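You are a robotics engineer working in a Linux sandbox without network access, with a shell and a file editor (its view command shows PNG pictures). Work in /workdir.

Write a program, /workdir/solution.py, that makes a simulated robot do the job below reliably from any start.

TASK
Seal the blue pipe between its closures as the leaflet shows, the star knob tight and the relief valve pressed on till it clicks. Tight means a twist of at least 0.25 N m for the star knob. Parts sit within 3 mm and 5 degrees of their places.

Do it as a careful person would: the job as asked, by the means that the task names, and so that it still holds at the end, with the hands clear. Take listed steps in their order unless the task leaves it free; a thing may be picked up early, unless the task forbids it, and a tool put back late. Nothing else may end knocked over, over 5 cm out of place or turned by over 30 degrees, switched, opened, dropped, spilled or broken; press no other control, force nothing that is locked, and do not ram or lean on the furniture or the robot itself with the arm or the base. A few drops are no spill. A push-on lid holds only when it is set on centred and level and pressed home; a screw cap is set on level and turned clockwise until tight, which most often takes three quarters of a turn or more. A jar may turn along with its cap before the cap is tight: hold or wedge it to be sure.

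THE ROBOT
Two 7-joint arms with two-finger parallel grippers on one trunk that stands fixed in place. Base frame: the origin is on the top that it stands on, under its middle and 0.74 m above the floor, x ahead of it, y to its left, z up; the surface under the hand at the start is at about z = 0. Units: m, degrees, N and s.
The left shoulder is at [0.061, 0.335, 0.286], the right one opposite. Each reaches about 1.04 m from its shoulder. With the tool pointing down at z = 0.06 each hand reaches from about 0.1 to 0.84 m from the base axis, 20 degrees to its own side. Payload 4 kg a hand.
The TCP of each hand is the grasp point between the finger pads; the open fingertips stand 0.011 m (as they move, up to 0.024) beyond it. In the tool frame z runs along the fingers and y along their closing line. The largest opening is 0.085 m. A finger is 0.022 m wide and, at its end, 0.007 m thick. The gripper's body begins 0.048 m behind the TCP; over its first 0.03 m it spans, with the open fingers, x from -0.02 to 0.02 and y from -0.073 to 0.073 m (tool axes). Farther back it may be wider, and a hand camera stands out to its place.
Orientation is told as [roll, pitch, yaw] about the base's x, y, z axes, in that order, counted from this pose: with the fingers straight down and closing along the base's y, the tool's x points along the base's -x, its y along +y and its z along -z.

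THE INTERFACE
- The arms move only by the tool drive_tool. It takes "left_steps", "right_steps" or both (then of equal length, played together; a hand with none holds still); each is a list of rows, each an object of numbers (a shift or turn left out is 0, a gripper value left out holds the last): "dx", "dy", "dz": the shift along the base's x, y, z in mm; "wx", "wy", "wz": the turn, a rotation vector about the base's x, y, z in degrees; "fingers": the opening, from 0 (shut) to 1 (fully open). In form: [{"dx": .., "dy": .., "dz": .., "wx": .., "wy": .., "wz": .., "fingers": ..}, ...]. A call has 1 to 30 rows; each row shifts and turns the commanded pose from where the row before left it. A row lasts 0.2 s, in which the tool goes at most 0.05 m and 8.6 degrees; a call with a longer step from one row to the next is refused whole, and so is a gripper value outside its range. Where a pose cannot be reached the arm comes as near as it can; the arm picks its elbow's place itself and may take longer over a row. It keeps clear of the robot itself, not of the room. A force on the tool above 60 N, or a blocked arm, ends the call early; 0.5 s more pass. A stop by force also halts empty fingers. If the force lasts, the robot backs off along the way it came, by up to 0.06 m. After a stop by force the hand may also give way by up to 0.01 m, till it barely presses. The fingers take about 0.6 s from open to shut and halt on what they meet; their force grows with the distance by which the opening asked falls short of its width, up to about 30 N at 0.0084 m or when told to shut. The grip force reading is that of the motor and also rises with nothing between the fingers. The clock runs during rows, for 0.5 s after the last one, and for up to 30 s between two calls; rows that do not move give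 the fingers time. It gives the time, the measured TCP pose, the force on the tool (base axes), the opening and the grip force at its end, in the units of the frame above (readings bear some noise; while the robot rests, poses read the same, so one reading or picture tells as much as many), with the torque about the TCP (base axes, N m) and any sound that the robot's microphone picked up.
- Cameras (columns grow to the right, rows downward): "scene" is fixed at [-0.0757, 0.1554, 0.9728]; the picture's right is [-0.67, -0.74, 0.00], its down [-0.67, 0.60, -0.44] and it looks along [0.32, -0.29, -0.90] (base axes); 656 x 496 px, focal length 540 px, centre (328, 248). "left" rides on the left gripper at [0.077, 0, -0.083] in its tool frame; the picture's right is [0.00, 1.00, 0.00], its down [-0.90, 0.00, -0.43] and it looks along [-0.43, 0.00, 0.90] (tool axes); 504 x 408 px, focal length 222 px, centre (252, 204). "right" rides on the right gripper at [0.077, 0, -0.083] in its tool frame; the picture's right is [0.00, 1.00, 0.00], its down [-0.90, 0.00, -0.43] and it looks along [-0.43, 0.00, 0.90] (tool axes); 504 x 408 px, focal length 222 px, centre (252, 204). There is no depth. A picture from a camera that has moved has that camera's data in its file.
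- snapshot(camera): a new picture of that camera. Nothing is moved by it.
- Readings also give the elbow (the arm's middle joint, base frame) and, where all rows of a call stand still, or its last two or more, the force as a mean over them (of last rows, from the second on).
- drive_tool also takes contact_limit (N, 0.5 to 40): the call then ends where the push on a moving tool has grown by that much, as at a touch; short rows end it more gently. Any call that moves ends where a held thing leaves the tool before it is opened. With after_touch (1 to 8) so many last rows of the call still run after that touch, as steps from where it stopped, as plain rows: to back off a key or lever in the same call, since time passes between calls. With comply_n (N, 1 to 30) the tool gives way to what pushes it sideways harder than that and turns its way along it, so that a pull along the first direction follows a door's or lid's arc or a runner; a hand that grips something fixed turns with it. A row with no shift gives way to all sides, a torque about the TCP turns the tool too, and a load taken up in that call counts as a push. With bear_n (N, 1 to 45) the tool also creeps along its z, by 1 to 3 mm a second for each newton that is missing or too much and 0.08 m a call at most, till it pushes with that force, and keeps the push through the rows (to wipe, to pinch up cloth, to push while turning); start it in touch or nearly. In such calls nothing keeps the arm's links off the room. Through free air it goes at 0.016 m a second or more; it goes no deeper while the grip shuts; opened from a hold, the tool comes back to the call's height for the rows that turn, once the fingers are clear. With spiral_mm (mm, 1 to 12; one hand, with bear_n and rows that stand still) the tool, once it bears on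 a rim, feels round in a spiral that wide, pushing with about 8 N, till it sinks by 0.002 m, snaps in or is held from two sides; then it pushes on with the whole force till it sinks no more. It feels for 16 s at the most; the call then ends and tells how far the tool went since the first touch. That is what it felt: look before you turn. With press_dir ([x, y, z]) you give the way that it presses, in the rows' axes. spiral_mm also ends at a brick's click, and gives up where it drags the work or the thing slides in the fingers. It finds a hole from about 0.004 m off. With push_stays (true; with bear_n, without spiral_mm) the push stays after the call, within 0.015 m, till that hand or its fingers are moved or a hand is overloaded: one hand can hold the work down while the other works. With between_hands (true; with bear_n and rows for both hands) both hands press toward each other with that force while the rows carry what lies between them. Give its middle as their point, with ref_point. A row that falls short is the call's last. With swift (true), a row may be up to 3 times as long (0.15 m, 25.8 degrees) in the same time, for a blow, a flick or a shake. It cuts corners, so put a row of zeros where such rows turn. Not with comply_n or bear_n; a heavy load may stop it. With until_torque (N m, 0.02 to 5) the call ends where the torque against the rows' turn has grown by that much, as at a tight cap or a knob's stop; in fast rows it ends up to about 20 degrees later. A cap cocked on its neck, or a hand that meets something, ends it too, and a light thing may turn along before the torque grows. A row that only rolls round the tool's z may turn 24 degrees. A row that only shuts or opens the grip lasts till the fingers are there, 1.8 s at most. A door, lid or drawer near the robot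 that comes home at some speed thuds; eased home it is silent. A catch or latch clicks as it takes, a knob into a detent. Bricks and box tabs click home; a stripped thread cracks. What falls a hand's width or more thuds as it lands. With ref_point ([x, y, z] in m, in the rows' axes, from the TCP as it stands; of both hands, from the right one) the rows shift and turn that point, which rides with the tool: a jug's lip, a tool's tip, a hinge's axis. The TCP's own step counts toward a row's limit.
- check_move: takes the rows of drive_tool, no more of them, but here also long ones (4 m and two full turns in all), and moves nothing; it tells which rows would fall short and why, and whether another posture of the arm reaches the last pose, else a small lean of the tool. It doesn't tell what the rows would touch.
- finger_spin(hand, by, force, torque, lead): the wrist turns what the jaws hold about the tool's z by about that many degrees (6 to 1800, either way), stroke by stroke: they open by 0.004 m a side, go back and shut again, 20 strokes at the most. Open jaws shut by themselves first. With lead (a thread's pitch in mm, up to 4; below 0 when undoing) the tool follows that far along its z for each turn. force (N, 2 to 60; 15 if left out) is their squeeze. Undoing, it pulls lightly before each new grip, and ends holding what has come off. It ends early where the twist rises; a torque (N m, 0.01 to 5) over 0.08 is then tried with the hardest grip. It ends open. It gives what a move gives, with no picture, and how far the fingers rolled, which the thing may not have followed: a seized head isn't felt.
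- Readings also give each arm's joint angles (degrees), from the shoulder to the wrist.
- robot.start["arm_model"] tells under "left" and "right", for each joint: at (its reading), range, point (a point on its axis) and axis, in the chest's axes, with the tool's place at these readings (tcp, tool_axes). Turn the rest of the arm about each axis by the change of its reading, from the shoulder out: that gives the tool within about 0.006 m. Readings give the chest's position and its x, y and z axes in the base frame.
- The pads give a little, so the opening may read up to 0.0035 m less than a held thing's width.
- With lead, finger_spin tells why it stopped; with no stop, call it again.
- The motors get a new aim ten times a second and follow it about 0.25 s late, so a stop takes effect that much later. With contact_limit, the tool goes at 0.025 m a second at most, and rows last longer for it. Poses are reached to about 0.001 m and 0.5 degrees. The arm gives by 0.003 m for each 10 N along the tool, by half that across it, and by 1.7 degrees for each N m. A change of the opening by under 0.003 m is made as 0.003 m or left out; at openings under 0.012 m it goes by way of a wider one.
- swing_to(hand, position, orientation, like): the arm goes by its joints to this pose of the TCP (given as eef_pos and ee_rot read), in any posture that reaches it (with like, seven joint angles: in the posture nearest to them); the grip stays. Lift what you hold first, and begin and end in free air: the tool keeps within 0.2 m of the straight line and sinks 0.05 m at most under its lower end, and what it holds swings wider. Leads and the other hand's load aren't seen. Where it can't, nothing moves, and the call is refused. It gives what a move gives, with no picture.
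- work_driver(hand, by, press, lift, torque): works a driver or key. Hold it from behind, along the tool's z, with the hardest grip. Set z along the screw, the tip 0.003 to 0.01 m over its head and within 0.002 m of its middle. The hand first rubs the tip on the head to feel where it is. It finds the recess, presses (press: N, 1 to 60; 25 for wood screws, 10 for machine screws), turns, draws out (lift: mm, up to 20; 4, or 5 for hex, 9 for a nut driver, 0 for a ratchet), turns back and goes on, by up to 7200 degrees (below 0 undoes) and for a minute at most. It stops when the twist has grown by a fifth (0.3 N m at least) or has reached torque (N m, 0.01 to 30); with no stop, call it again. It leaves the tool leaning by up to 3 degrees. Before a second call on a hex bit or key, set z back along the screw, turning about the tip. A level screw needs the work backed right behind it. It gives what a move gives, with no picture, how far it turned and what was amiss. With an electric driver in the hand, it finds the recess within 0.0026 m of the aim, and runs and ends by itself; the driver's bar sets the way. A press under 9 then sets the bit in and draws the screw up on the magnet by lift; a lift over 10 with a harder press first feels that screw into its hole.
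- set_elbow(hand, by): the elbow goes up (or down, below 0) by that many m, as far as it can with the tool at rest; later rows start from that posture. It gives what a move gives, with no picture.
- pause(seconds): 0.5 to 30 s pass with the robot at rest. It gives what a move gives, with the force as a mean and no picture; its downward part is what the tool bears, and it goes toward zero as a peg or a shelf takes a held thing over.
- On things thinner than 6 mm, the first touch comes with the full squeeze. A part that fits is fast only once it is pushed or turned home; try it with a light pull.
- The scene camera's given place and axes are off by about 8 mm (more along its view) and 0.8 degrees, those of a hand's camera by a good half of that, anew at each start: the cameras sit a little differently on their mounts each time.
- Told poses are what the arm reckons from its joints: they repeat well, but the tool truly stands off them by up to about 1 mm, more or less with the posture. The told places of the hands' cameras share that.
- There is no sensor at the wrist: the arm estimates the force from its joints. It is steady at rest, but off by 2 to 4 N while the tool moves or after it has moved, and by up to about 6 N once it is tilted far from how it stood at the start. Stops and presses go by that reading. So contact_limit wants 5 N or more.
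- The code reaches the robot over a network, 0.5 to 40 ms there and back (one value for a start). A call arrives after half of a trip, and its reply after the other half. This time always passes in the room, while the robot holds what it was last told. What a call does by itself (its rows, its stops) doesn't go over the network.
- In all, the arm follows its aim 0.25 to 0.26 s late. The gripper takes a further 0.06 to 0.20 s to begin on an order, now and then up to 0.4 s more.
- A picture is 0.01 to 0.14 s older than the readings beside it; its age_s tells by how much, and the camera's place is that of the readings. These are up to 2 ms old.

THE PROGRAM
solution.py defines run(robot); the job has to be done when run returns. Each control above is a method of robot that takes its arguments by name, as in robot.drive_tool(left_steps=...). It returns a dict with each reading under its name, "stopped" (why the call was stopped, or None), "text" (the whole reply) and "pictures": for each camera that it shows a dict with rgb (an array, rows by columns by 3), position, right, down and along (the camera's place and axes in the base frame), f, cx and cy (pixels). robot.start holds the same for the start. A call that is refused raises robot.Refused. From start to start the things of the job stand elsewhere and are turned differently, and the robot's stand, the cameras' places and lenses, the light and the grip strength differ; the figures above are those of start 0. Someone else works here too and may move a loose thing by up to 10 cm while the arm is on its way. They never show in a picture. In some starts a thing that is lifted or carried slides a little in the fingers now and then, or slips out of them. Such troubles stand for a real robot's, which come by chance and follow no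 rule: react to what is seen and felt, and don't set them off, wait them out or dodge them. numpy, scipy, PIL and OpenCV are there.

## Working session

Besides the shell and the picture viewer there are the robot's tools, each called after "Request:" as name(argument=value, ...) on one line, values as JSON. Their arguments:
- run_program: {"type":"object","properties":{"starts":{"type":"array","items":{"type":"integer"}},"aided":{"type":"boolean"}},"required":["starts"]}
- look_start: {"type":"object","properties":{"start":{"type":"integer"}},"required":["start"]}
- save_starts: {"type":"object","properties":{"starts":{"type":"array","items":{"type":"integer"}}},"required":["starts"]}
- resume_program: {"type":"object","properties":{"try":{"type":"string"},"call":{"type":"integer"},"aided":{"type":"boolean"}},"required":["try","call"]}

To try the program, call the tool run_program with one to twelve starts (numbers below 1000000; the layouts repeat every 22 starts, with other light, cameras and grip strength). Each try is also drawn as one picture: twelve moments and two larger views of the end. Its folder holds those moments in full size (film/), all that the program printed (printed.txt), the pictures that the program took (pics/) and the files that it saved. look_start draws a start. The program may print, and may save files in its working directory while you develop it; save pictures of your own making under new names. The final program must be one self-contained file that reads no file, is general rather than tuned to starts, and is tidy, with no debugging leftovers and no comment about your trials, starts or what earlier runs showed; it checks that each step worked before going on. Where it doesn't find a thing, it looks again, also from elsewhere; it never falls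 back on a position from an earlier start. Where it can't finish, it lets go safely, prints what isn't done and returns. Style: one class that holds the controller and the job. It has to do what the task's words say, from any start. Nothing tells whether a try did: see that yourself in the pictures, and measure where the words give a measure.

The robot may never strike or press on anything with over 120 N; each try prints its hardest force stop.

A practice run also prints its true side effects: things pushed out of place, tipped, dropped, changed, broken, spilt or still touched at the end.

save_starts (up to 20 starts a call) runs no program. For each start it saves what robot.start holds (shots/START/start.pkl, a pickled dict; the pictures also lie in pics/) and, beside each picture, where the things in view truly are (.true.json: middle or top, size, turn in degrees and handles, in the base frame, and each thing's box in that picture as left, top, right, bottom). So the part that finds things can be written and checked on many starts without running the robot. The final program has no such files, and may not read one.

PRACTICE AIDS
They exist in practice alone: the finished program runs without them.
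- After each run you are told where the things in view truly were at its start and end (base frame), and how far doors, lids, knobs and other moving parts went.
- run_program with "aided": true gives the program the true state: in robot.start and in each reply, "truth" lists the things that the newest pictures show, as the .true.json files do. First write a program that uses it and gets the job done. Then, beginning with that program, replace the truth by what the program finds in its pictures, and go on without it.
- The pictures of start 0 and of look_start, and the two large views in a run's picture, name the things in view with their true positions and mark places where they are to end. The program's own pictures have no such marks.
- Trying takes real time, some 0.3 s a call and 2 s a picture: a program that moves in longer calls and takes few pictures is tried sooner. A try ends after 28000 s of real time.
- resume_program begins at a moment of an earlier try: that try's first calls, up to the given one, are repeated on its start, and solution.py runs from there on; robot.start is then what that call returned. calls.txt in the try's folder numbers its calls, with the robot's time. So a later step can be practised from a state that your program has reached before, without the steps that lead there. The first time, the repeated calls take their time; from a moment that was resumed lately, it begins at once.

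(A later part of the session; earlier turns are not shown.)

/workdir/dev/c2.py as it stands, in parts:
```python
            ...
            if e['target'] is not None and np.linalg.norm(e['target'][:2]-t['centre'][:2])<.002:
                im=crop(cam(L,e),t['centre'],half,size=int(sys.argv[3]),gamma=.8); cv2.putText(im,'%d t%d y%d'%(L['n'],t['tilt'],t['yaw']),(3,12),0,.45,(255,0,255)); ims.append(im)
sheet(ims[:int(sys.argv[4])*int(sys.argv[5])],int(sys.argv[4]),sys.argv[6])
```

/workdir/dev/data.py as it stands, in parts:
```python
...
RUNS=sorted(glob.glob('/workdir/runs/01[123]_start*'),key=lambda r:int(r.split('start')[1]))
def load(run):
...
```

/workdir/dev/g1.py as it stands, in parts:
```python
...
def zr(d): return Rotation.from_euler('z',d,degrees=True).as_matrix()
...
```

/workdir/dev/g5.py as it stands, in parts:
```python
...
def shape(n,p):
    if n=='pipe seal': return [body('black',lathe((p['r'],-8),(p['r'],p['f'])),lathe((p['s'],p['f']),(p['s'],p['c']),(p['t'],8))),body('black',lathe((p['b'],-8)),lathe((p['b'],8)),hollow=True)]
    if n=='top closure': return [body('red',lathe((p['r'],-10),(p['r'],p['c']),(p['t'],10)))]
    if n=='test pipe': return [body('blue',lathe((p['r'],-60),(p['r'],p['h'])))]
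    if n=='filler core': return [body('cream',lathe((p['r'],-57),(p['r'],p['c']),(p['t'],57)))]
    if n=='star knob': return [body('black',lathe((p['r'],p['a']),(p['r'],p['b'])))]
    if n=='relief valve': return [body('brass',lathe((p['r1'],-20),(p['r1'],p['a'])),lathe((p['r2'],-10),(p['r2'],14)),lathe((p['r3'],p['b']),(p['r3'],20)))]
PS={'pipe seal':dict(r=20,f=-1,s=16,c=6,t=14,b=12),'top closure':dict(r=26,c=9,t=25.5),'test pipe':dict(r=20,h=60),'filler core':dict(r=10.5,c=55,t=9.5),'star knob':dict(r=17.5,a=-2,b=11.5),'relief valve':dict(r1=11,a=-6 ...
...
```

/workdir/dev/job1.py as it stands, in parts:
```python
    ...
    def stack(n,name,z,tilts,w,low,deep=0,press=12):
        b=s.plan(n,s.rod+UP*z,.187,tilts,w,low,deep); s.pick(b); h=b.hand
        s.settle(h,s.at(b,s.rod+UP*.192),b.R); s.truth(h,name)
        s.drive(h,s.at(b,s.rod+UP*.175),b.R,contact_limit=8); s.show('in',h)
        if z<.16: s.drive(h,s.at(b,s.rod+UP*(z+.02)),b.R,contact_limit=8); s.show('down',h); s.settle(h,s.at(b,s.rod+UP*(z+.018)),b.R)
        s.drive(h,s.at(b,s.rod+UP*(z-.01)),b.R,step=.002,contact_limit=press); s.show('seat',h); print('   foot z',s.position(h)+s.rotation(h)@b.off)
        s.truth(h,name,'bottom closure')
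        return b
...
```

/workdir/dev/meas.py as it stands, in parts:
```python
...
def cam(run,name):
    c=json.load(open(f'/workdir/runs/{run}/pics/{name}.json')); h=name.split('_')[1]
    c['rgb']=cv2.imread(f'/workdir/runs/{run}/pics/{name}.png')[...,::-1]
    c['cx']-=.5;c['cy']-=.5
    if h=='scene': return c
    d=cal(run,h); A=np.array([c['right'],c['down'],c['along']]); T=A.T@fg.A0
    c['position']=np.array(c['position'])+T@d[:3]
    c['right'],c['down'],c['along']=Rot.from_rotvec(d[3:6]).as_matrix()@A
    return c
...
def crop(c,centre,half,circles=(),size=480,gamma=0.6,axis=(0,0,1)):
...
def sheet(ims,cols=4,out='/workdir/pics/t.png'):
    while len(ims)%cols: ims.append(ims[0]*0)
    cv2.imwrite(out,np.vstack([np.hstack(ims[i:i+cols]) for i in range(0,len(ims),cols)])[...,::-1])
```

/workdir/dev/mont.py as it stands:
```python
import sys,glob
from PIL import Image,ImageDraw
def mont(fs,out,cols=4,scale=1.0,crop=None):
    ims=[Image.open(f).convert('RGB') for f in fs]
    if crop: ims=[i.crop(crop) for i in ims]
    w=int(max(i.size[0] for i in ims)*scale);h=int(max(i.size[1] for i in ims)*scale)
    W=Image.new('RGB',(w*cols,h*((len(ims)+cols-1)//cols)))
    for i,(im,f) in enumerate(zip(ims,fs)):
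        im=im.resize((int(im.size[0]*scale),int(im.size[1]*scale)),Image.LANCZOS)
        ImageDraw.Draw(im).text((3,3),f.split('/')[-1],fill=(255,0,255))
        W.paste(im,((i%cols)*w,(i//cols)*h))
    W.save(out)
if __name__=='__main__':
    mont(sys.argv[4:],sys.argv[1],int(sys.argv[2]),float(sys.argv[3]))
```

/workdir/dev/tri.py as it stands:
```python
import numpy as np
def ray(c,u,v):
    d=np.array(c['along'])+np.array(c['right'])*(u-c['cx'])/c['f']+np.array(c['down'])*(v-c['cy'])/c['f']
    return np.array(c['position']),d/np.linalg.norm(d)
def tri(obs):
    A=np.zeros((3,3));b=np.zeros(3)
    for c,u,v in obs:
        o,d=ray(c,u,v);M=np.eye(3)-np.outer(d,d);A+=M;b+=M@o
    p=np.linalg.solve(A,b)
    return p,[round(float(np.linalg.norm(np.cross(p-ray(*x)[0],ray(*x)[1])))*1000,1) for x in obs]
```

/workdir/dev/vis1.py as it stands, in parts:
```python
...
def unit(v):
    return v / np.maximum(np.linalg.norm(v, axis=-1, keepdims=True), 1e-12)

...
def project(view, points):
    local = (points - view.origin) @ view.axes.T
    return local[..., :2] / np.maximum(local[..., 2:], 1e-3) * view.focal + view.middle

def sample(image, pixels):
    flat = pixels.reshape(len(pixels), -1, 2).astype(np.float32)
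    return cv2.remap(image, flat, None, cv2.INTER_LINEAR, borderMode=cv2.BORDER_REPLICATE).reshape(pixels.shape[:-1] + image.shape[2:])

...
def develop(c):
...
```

```bash
cd /workdir/dev; sed -i 's/nx=59/nx=58/; s/z=19.5)/z=19)/' g1.py; cat > g8.py <<'E'
from g5 import *
import meas
ims=[]
for run in RUNS:
    L=load(run)
    for t in L['truth']:
        if t['name']!='relief valve': continue
        for e in L['log']:
            if e['target'] is not None and np.linalg.norm(e['target'][:2]-t['centre'][:2])<.002:
                c=cam(L,e); im=meas.crop(c,t['centre'],.035,size=300,gamma=.8); cv2.putText(im,'%d t%d y%d'%(L['n'],t['tilt'],t['yaw']),(3,15),0,.5,(255,0,0)); ims.append(im); print(L['n'],t)
meas.sheet(ims,5)
E
python3 g8.py
```

```text
1 {'name': 'relief valve', 'centre': [0.246, -0.163, 0.011], 'size': [0.022, 0.022, 0.04], 'yaw': 29.0, 'tilt': 90, 'foot_top_z': [0.0, 0.022]}
3 {'name': 'relief valve', 'centre': [0.439, -0.47, 0.011], 'size': [0.022, 0.022, 0.04], 'yaw': 23.0, 'tilt': 90, 'foot_top_z': [0.0, 0.022]}
4 {'name': 'relief valve', 'centre': [0.355, -0.338, 0.011], 'size': [0.022, 0.022, 0.04], 'yaw': -138.0, 'tilt': 90, 'foot_top_z': [0.0, 0.022]}
5 {'name': 'relief valve', 'centre': [0.136, -0.115, 0.011], 'size': [0.022, 0.022, 0.04], 'yaw': 151.0, 'tilt': 90, 'foot_top_z': [0.0, 0.022]}
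7 {'name': 'relief valve', 'centre': [0.198, -0.394, 0.011], 'size': [0.022, 0.022, 0.04], 'yaw': -70.0, 'tilt': 90, 'foot_top_z': [0.0, 0.022]}
8 {'name': 'relief valve', 'centre': [0.179, -0.262, 0.02], 'size': [0.022, 0.022, 0.04], 'yaw': -86.0, 'tilt': 0, 'foot_top_z': [0.0, 0.04]}
9 {'name': 'relief valve', 'centre': [0.328, -0.145, 0.011], 'size': [0.022, 0.022, 0.04], 'yaw': 148.0, 'tilt': 90, 'foot_top_z': [0.0, 0.022]}
10 {'name': 'relief valve', 'centre': [0.382, -0.394, 0.02], 'size': [0.022, 0.022, 0.04], 'yaw': -33.0, 'tilt': 0, 'foot_top_z': [0.0, 0.04]}
11 {'name': 'relief valve', 'centre': [0.178, -0.455, 0.011], 'size': [0.022, 0.022, 0.04], 'yaw': 29.0, 'tilt': 90, 'foot_top_z': [0.0, 0.022]}
12 {'name': 'relief valve', 'centre': [0.318, -0.186, 0.02], 'size': [0.022, 0.022, 0.04], 'yaw': -118.0, 'tilt': 0, 'foot_top_z': [0.0, 0.04]}
13 {'name': 'relief valve', 'centre': [0.353, 0.087, 0.011], 'size': [0.022, 0.022, 0.04], 'yaw': -16.0, 'tilt': 90, 'foot_top_z': [0.0, 0.022]}
16 {'name': 'relief valve', 'centre': [0.205, 0.227, 0.011], 'size': [0.022, 0.022, 0.04], 'yaw': -4.0, 'tilt': 90, 'foot_top_z': [0.0, 0.022]}
17 {'name': 'relief valve', 'centre': [0.255, -0.121, 0.011], 'size': [0.022, 0.022, 0.04], 'yaw': 146.0, 'tilt': 90, 'foot_top_z': [0.0, 0.022]}
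18 {'name': 'relief valve', 'centre': [0.548, -0.587, 0.02], 'size': [0.022, 0.022, 0.04], 'yaw': -37.0, 'tilt': 0, 'foot_top_z': [0.0, 0.04]}
28 {'name': 'relief valve', 'centre': [0.335, -0.104, 0.011], 'size': [0.022, 0.022, 0.04], 'yaw': 68.0, 'tilt': 90, 'foot_top_z': [0.0, 0.022]}
```

View /workdir/pics/t.png

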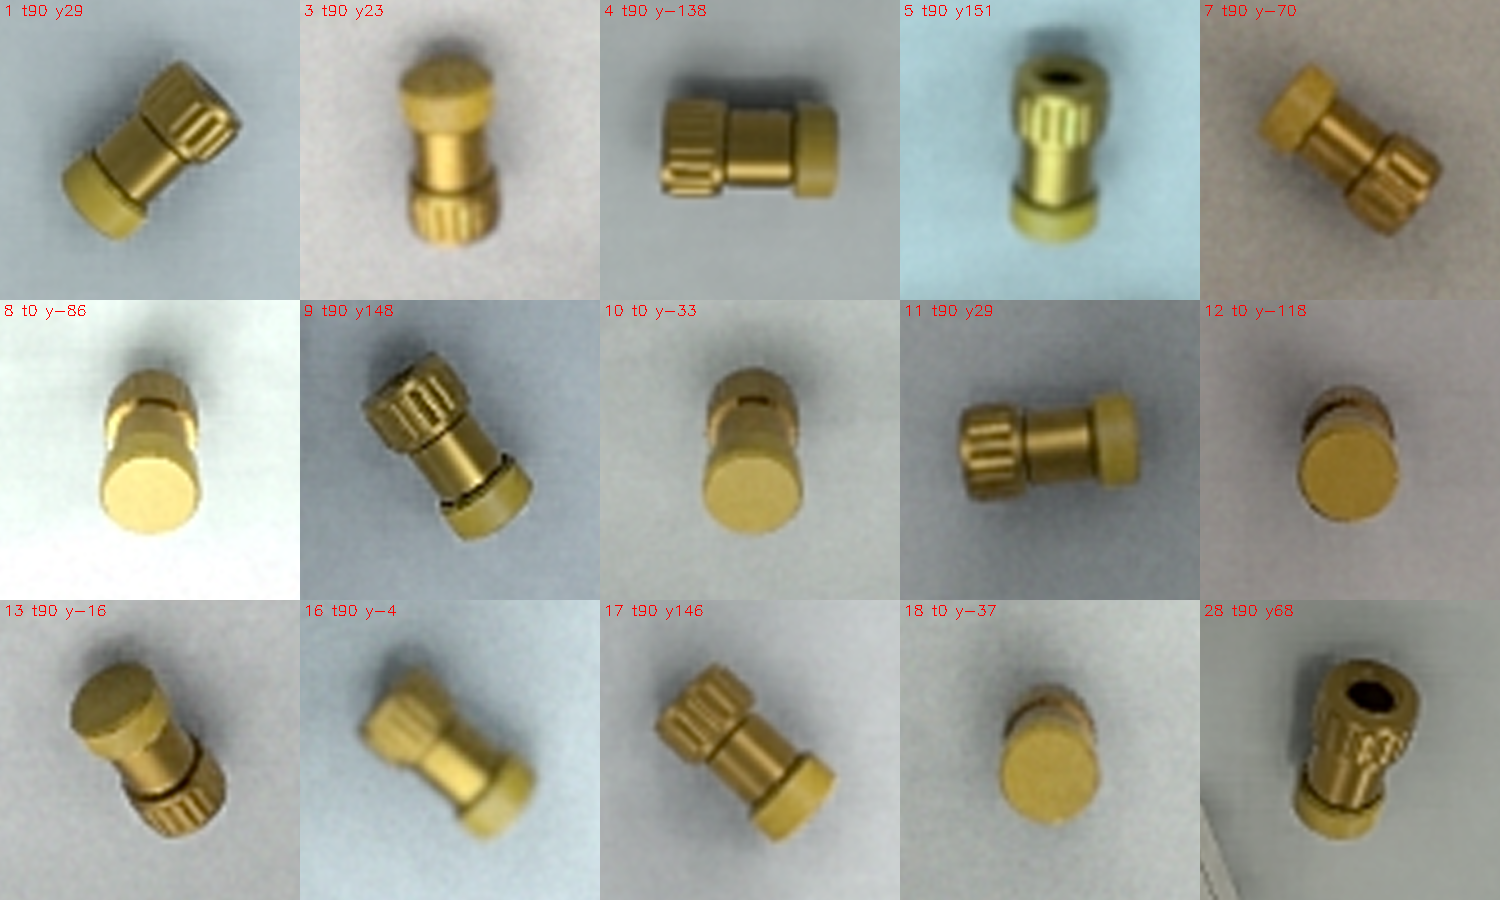

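```bash
cd /workdir; python3 dev/mont.py pics/a.png 4 0.72 $(for i in 0 1 2 3 4 5 6 7 8 9 10 11; do echo shots/$i/pics/000_scene.png; done); python3 dev/mont.py pics/b.png 4 0.72 $(for i in 12 13 14 15 16 17 18 19 20 21 22 23; do echo shots/$i/pics/000_scene.png; done)
```

```text
(no output)
```

View /workdir/pics/a.png

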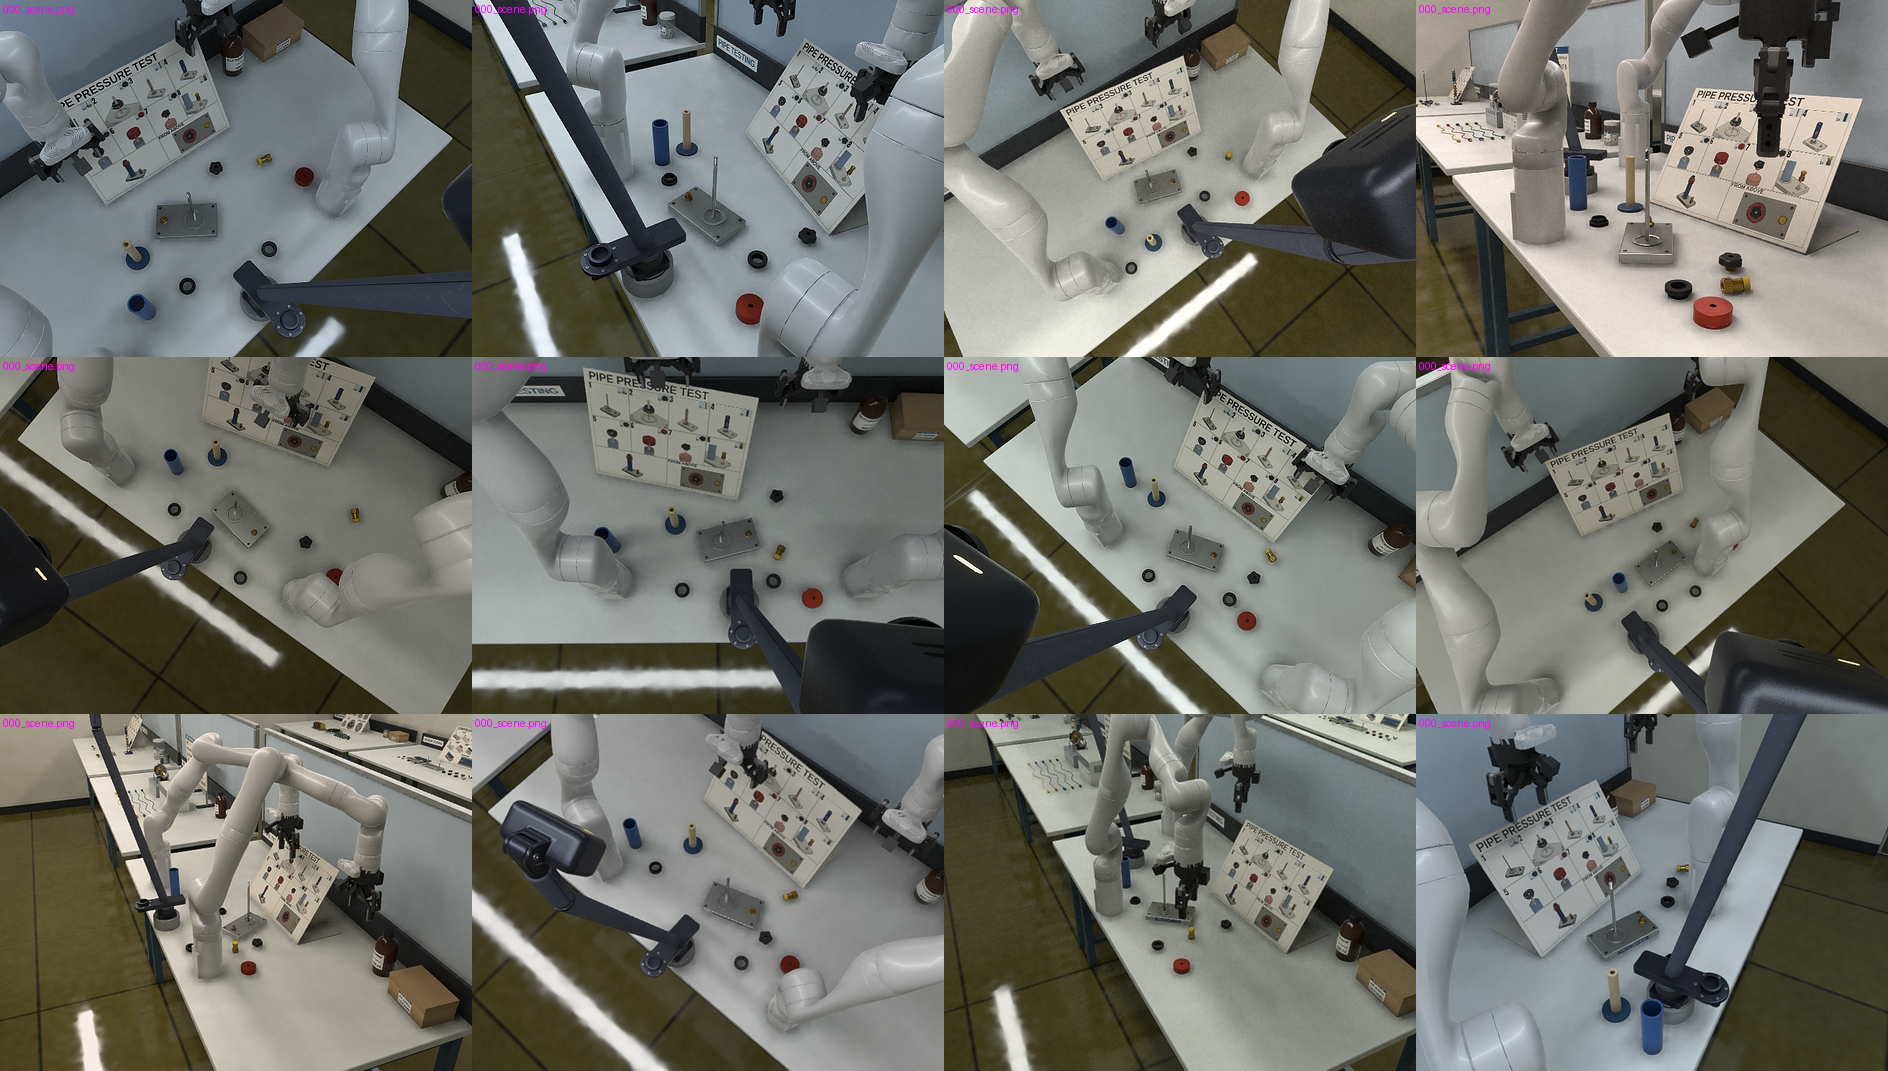

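View /workdir/pics/b.png

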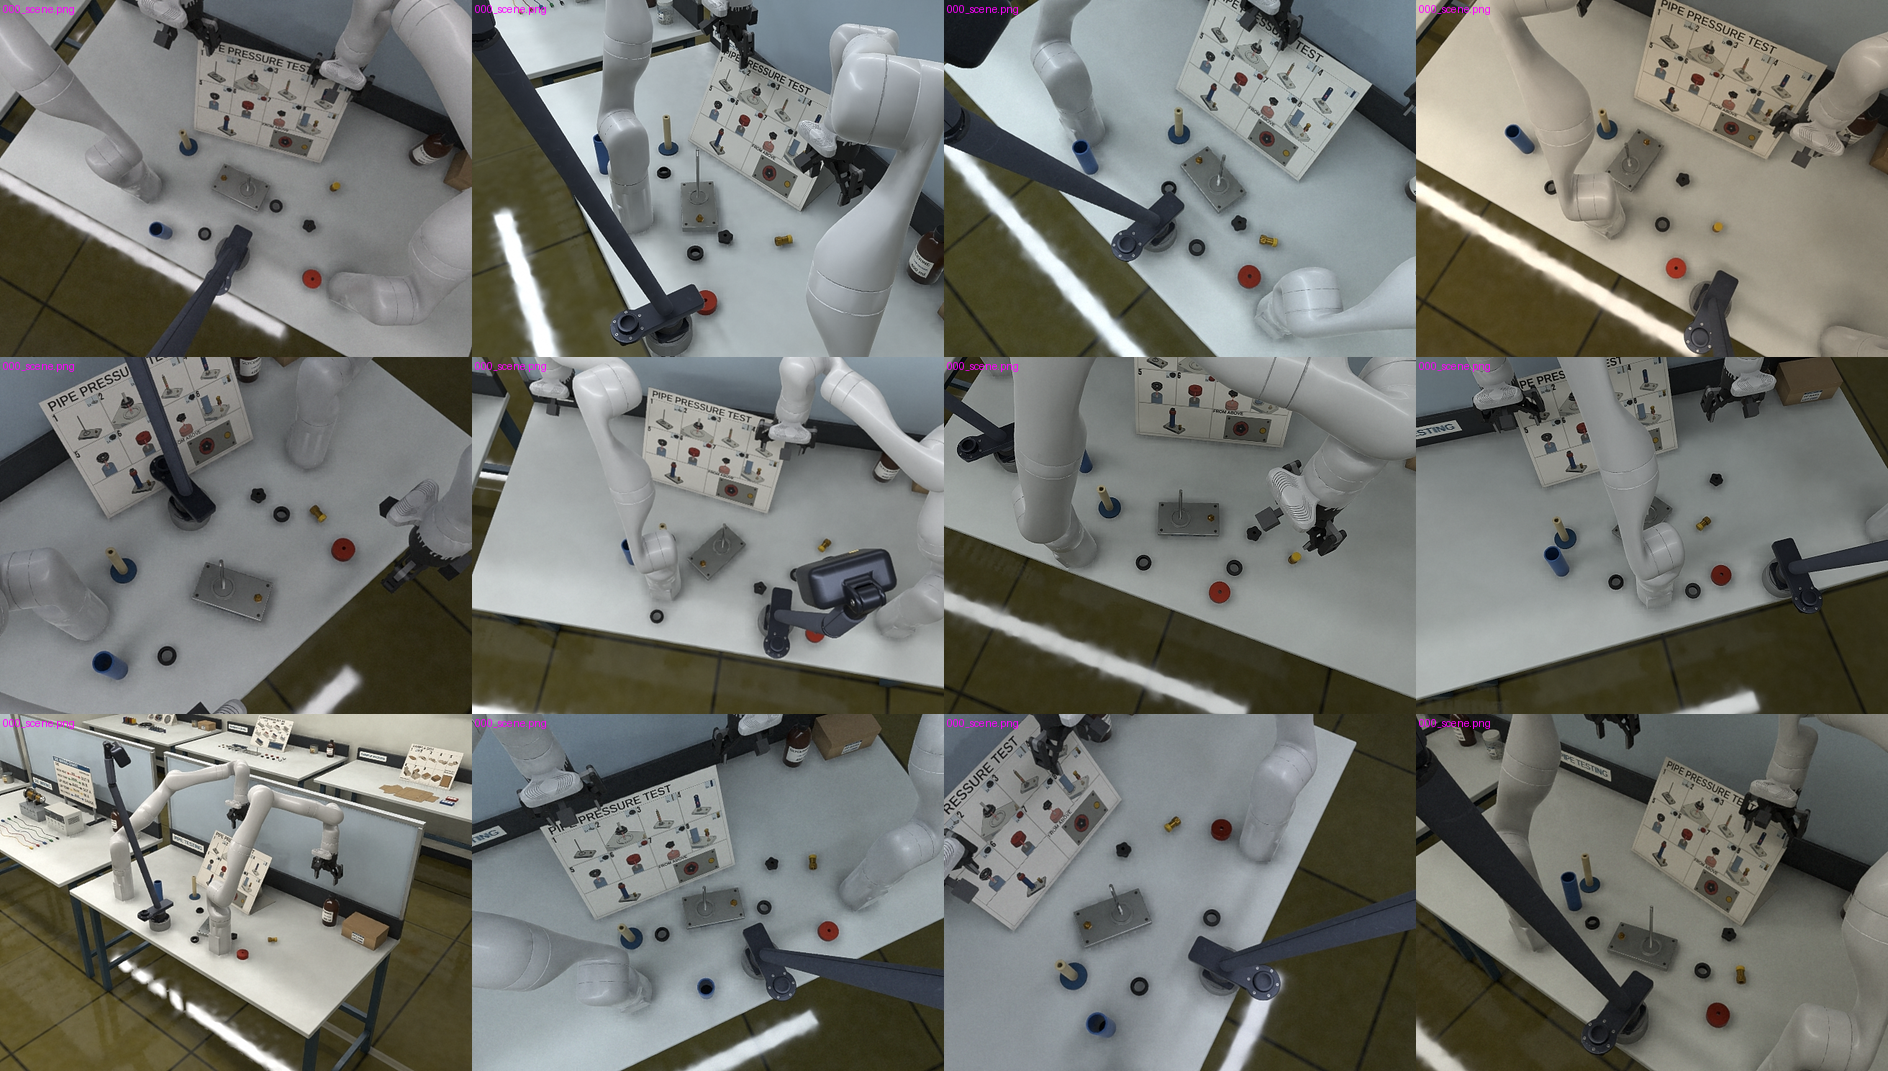

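```bash
cd /workdir/dev; cat > g9.py <<'E'
from g1 import *
import meas
def grid(t,lean,k=2):
    u,v=np.meshgrid(np.arange(-220,220,1/k)/1e3,np.arange(310,-10,-1/k)/1e3); a=np.radians(lean)
    return np.stack([u,-.0965+v*np.sin(a),v*np.cos(a)],-1)@zr(t['yaw']).T+np.array(t['centre'])*[1,1,0]
ims=[];sel=[]
for run in RUNS:
    L=load(run)
    for t in L['truth']:
        if t['name']!='leaflet': continue
        print(L['n'],t)
        for e in L['log']:
            if e['cam']=='scene': continue
            v=develop(cam(L,e)); P=grid(t,27,.1); u=project(v,P); ins=((u>0)&(u<[504,260])).all(-1).mean()
            if ins>.8: sel.append((v,t,e['file']))
print(len(sel))
for v,t,f in sel[:9]:
    ims.append((sample(v.rgb,project(v,grid(t,27,1.4)))*200).clip(0,255).astype(np.uint8))
meas.sheet(ims,3)
E
python3 g9.py
```

```text
1 {'name': 'leaflet', 'centre': [0.51, 0.09, 0.133], 'size': [0.42, 0.193, 0.265], 'yaw': -99.0, 'tilt': 0, 'foot_top_z': [0.0, 0.265]}
2 {'name': 'leaflet', 'centre': [0.416, -0.059, 0.133], 'size': [0.42, 0.193, 0.265], 'yaw': -97.0, 'tilt': 0, 'foot_top_z': [0.0, 0.265]}
2 {'name': 'leaflet', 'centre': [0.356, -0.056, 0.143], 'size': [0.42, 0.193, 0.265], 'yaw': -90.0, 'tilt': 7, 'foot_top_z': [0.0, 0.287]}
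3 {'name': 'leaflet', 'centre': [0.431, -0.103, 0.133], 'size': [0.42, 0.193, 0.265], 'yaw': -35.0, 'tilt': 0, 'foot_top_z': [0.0, 0.265]}
4 {'name': 'leaflet', 'centre': [0.477, 0.038, 0.133], 'size': [0.42, 0.193, 0.265], 'yaw': -76.0, 'tilt': 0, 'foot_top_z': [0.0, 0.265]}
5 {'name': 'leaflet', 'centre': [0.43, 0.18, 0.133], 'size': [0.42, 0.193, 0.265], 'yaw': -102.0, 'tilt': 0, 'foot_top_z': [0.0, 0.265]}
7 {'name': 'leaflet', 'centre': [0.464, -0.266, 0.133], 'size': [0.42, 0.193, 0.265], 'yaw': -102.0, 'tilt': 0, 'foot_top_z': [0.0, 0.265]}
8 {'name': 'leaflet', 'centre': [0.482, -0.092, 0.133], 'size': [0.42, 0.193, 0.265], 'yaw': -87.0, 'tilt': 0, 'foot_top_z': [0.0, 0.265]}
9 {'name': 'leaflet', 'centre': [0.491, 0.04, 0.133], 'size': [0.42, 0.193, 0.265], 'yaw': -96.0, 'tilt': 0, 'foot_top_z': [0.0, 0.265]}
10 {'name': 'leaflet', 'centre': [0.587, -0.17, 0.133], 'size': [0.42, 0.193, 0.265], 'yaw': -39.0, 'tilt': 0, 'foot_top_z': [0.0, 0.265]}
11 {'name': 'leaflet', 'centre': [0.401, -0.188, 0.133], 'size': [0.42, 0.193, 0.265], 'yaw': -95.0, 'tilt': 0, 'foot_top_z': [0.0, 0.265]}
12 {'name': 'leaflet', 'centre': [0.428, 0.105, 0.133], 'size': [0.42, 0.193, 0.265], 'yaw': -79.0, 'tilt': 0, 'foot_top_z': [0.0, 0.265]}
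13 {'name': 'leaflet', 'centre': [0.477, 0.379, 0.133], 'size': [0.42, 0.193, 0.265], 'yaw': -72.0, 'tilt': 0, 'foot_top_z': [0.0, 0.265]}
16 {'name': 'leaflet', 'centre': [-0.182, 0.058, 0.133], 'size': [0.42, 0.193, 0.265], 'yaw': 83.0, 'tilt': 0, 'foot_top_z': [0.0, 0.265]}
17 {'name': 'leaflet', 'centre': [0.461, 0.255, 0.133], 'size': [0.42, 0.193, 0.265], 'yaw': -99.0, 'tilt': 0, 'foot_top_z': [0.0, 0.265]}
18 {'name': 'leaflet', 'centre': [0.559, -0.1, 0.133], 'size': [0.42, 0.193, 0.265], 'yaw': -31.0, 'tilt': 0, 'foot_top_z': [0.0, 0.265]}
20 {'name': 'leaflet', 'centre': [0.456, -0.067, 0.133], 'size': [0.42, 0.193, 0.265], 'yaw': -98.0, 'tilt': 0, 'foot_top_z': [0.0, 0.265]}
20 {'name': 'leaflet', 'centre': [0.224, -0.018, 0.157], 'size': [0.42, 0.193, 0.265], 'yaw': -82.0, 'tilt': 13, 'foot_top_z': [-0.001, 0.314]}
20 {'name': 'leaflet', 'centre': [0.169, -0.054, 0.154], 'size': [0.42, 0.193, 0.265], 'yaw': -39.0, 'tilt': 54, 'foot_top_z': [-0.002, 0.309]}
28 {'name': 'leaflet', 'centre': [0.471, 0.124, 0.133], 'size': [0.42, 0.193, 0.265], 'yaw': -89.0, 'tilt': 0, 'foot_top_z': [0.0, 0.265]}
15
```

View /workdir/pics/t.png

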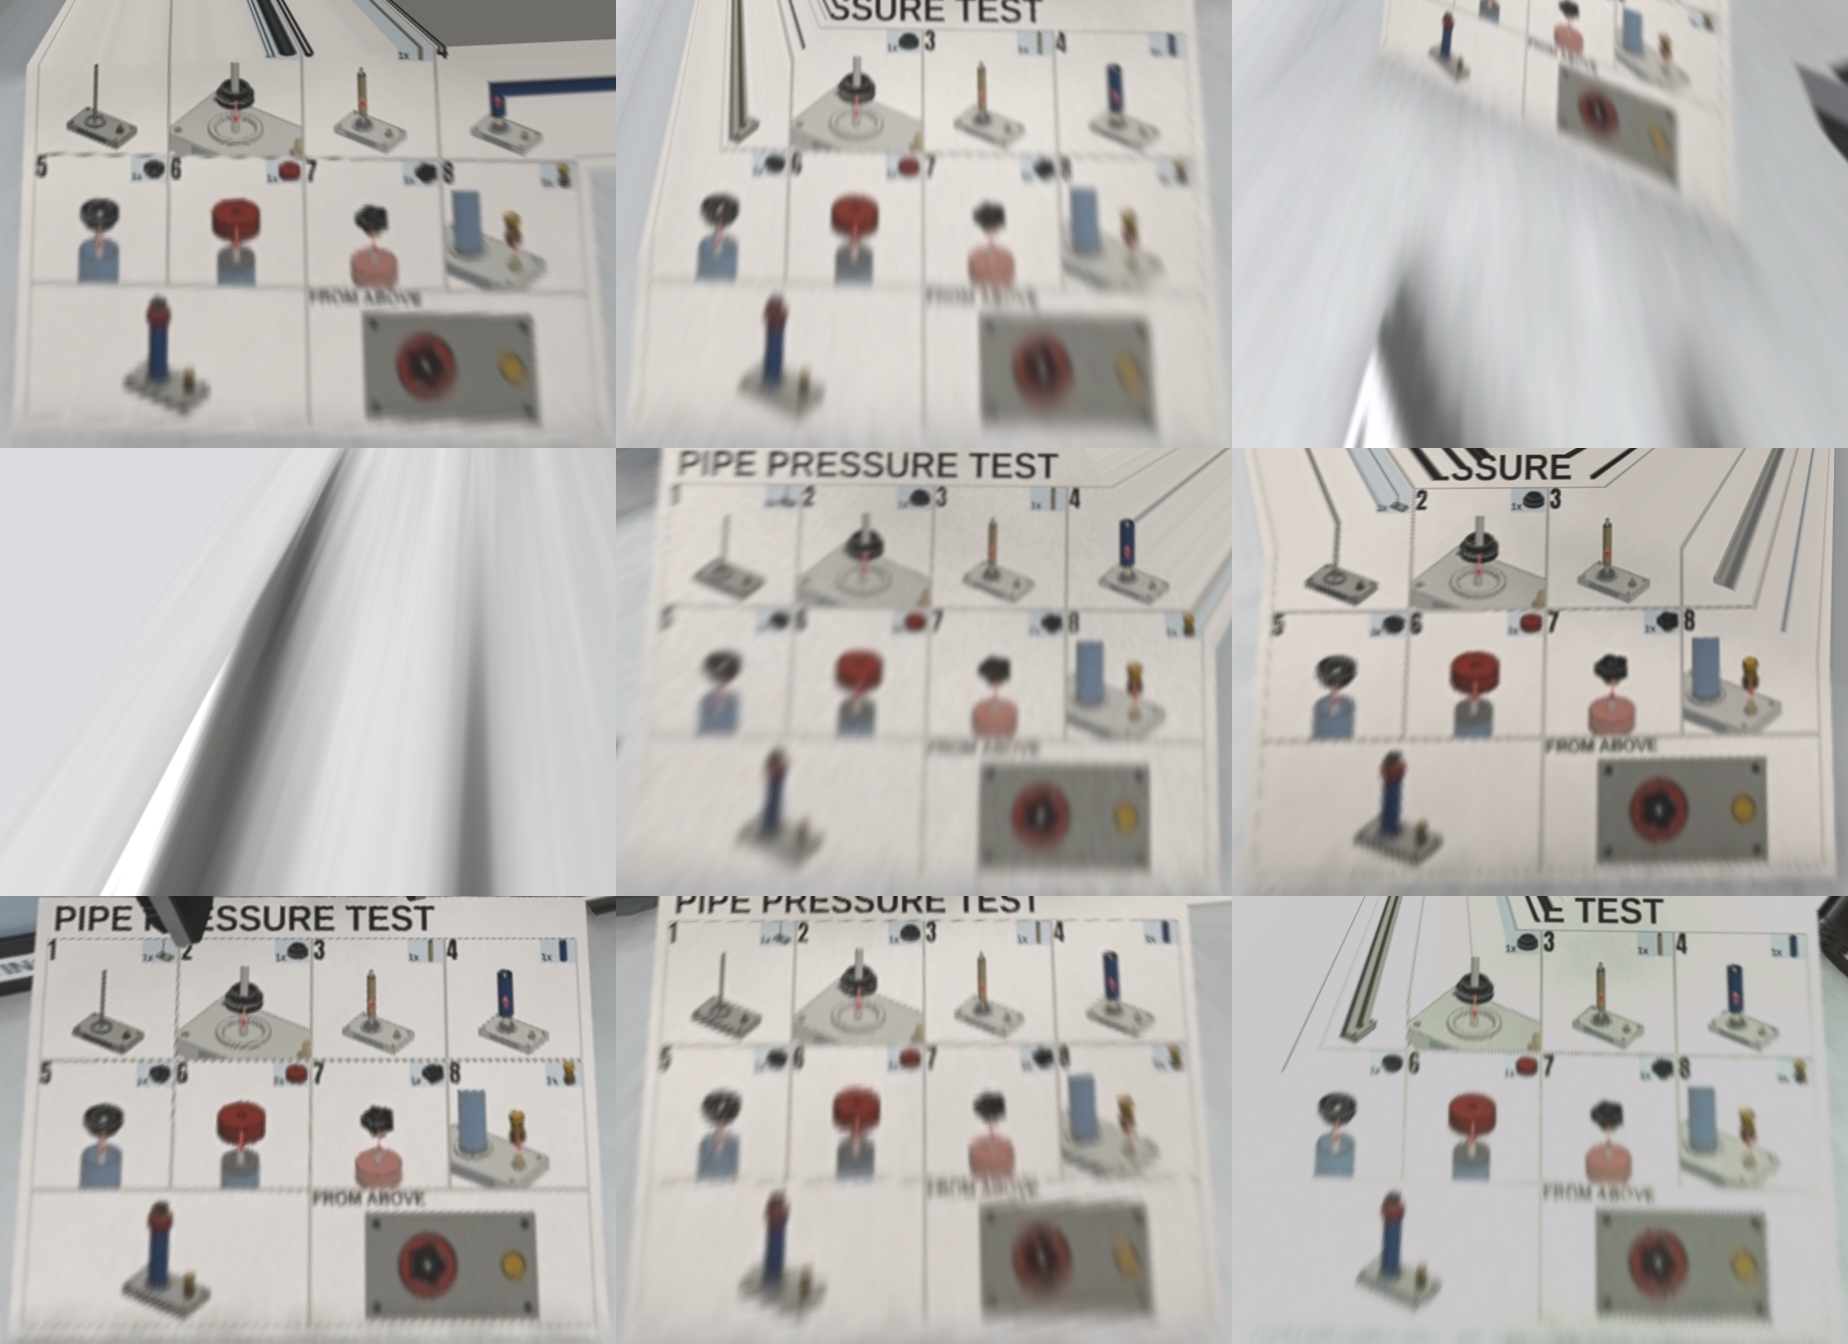

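```bash
cd /workdir/dev; cat > g9.py <<'E'
from g1 import *
import meas
def grid(t,lean,k=2):
    u,v=np.meshgrid(np.arange(-220,220,1/k)/1e3,np.arange(340,-10,-1/k)/1e3); a=np.radians(lean)
    return np.stack([u,-.0965+v*np.sin(a),v*np.cos(a)],-1)@zr(t['yaw']).T+np.array(t['centre'])*[1,1,0]
ims=[];sel=[]
for run in RUNS:
    L=load(run)
    if L['n'] in(2,20): continue
    for t in L['truth']:
        if t['name']!='leaflet': continue
        for e in L['log']:
            if e['cam']=='scene': continue
            v=develop(cam(L,e)); P=grid(t,36,.1); u=project(v,P); ins=((u>0)&(u<[504,260])).all(-1).mean()
            if ins>.9: sel.append((v,t,e['file']))
print(len(sel))
for v,t,f in sel[:4]:
    im=(sample(v.rgb,project(v,grid(t,36,2)))*200).clip(0,255).astype(np.uint8)
    for x in range(-200,201,50): cv2.putText(im,str(x),(2*(x+220)-8,695),0,.4,(255,0,0)); im[670:685,2*(x+220)]=(255,0,0)
    for y in range(0,340,50): cv2.putText(im,str(y),(0,2*(340-y)),0,.4,(255,0,0)); im[2*(340-y),:30]=(255,0,0)
    ims.append(im)
meas.sheet(ims,2)
E
python3 g9.py
```

```text
1
```

View /workdir/pics/t.png

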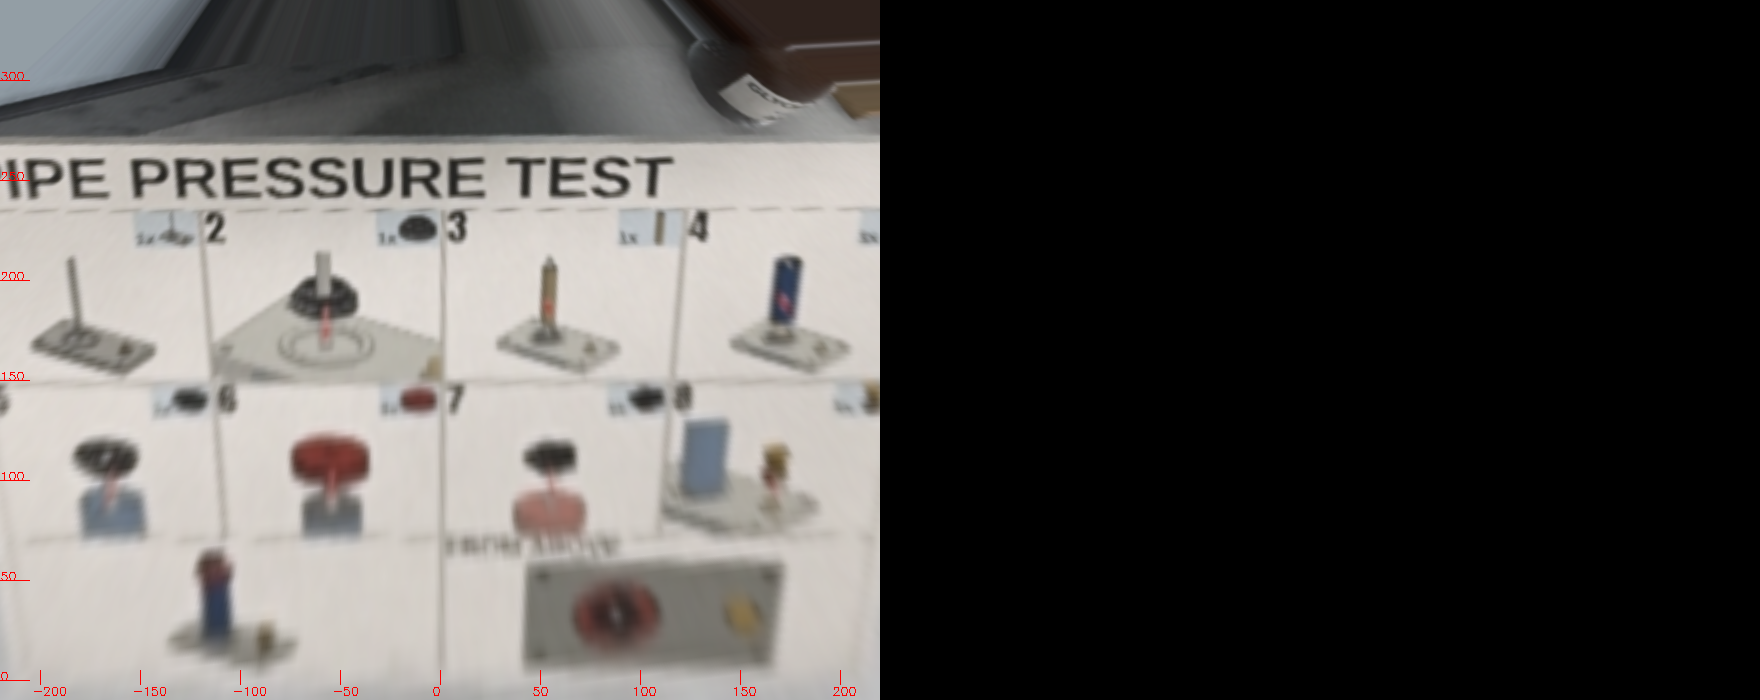

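```bash
cd /workdir/dev; cat > g9.py <<'E'
from g1 import *
import meas
def grid(t,lean,k=2):
    u,v=np.meshgrid(np.arange(-220,220,1/k)/1e3,np.arange(320,-10,-1/k)/1e3); a=np.radians(lean)
    return np.stack([u,-.0965+v*np.sin(a),v*np.cos(a)],-1)@zr(t['yaw']).T+np.array(t['centre'])*[1,1,0]
ims=[];sel=[]
for run in RUNS:
    L=load(run)
    if L['n'] in(2,20): continue
    for t in L['truth']:
        if t['name']!='leaflet': continue
        for e in L['log']:
            if e['cam']=='scene': continue
            v=develop(cam(L,e)); P=grid(t,30,.1); u=project(v,P); ins=((u>0)&(u<[504,260])).all(-1).mean()
            if ins>.75: sel.append((v,t,e['file'],ins))
print(len(sel)); sel.sort(key=lambda s:-s[3])
A=[(sample(v.rgb,project(v,grid(t,30,2)))*200).clip(0,255).astype(np.uint8) for v,t,f,_ in sel]
for im in A[:3]+[np.median(A,0).astype(np.uint8)]:
    for x in range(-200,201,50): cv2.putText(im,str(x),(2*(x+220)-8,655),0,.4,(255,0,0)); im[630:645,2*(x+220)]=(255,0,0)
    for y in range(0,320,50): cv2.putText(im,str(y),(0,2*(320-y)),0,.4,(255,0,0)); im[2*(320-y),:30]=(255,0,0)
    ims.append(im)
meas.sheet(ims,2)
E
python3 g9.py
```

```text
10
```

View /workdir/pics/t.png

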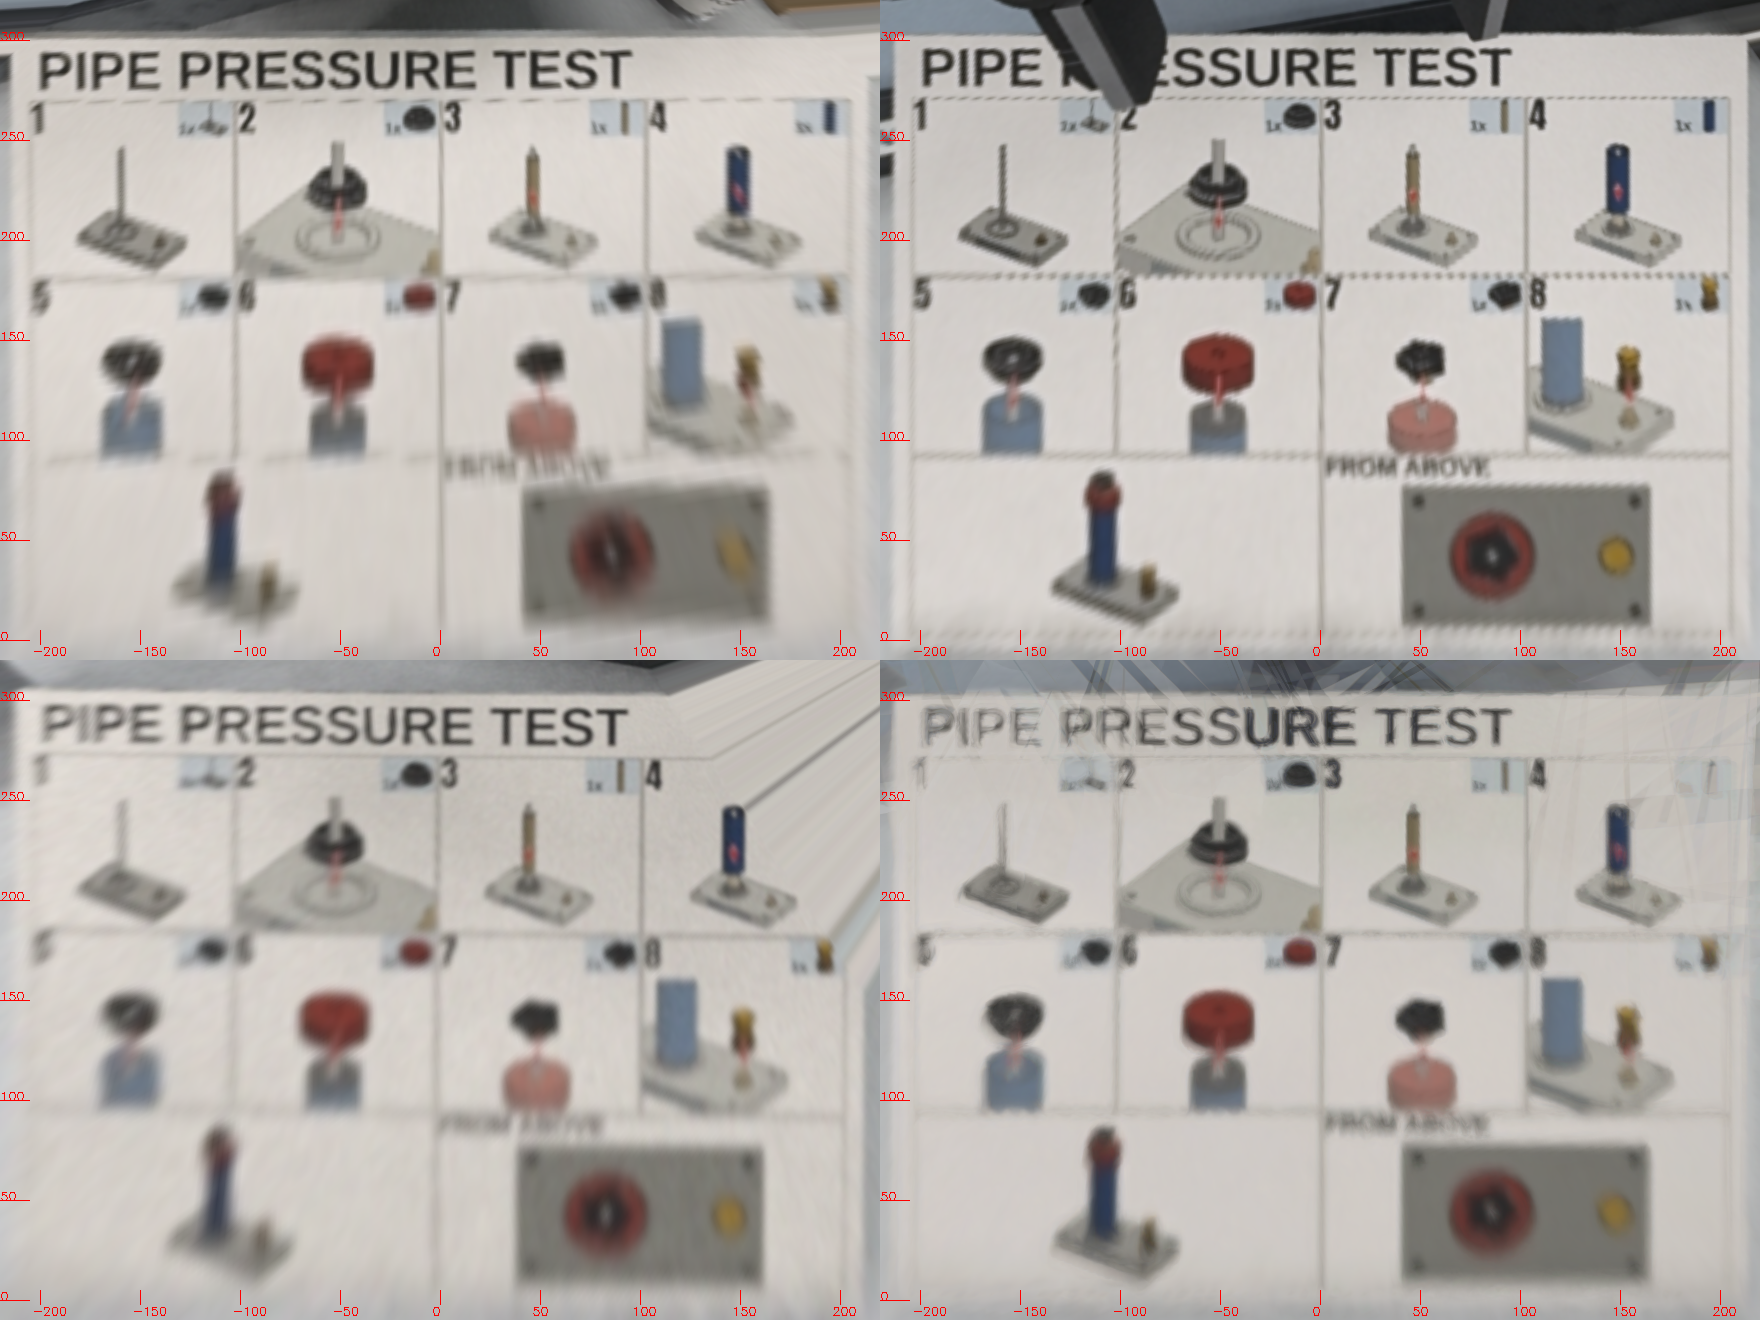

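```bash
cd /workdir/dev; cat > g8.py <<'E'
from g5 import *
import meas
ims=[]
for name,tl in(('pipe seal',0),('pipe seal',180),('star knob',0),('filler core',0)):
  n=0
  for run in RUNS:
    L=load(run)
    for t in L['truth']:
        if t['name']!=name or t['tilt']!=tl: continue
        for e in L['log']:
            if e['target'] is not None and np.linalg.norm(e['target'][:2]-t['centre'][:2])<.002 and n<7:
                c=cam(L,e); im=meas.crop(c,t['centre'],.08 if 'core' in name else .032,size=260,gamma=.6); d=c['position']-t['centre']; cv2.putText(im,'%d t%d el%d'%(L['n'],t['tilt'],np.degrees(np.arcsin(unit(d)[2]))),(3,15),0,.5,(255,0,0)); ims.append(im); n+=1
meas.sheet(ims,7)
E
python3 g8.py; ls ../runs/007_start6/pics ../runs/008_start6/pics
```

```text
../runs/007_start6/pics:
000_left.json
000_left.png
000_right.json
000_right.png
000_scene.json
000_scene.png
023_right.json
023_right.png
032_right.json
032_right.png
036_right.json
036_right.png
055_right.json
055_right.png
065_right.json
065_right.png
068_right.json
068_right.png
088_right.json
088_right.png
096_right.json
096_right.png
100_right.json
100_right.png
118_right.json
118_right.png
126_right.json
126_right.png
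129_right.json
129_right.png
149_left.json
149_left.png
157_left.json
157_left.png
160_left.json
160_left.png

../runs/008_start6/pics:
161_left.json
161_left.png
162_right.json
162_right.png
163_scene.json
163_scene.png
176_left.json
176_left.png
178_left.json
178_left.png
181_left.json
181_left.png
184_left.json
184_left.png
187_left.json
187_left.png
190_left.json
190_left.png
```

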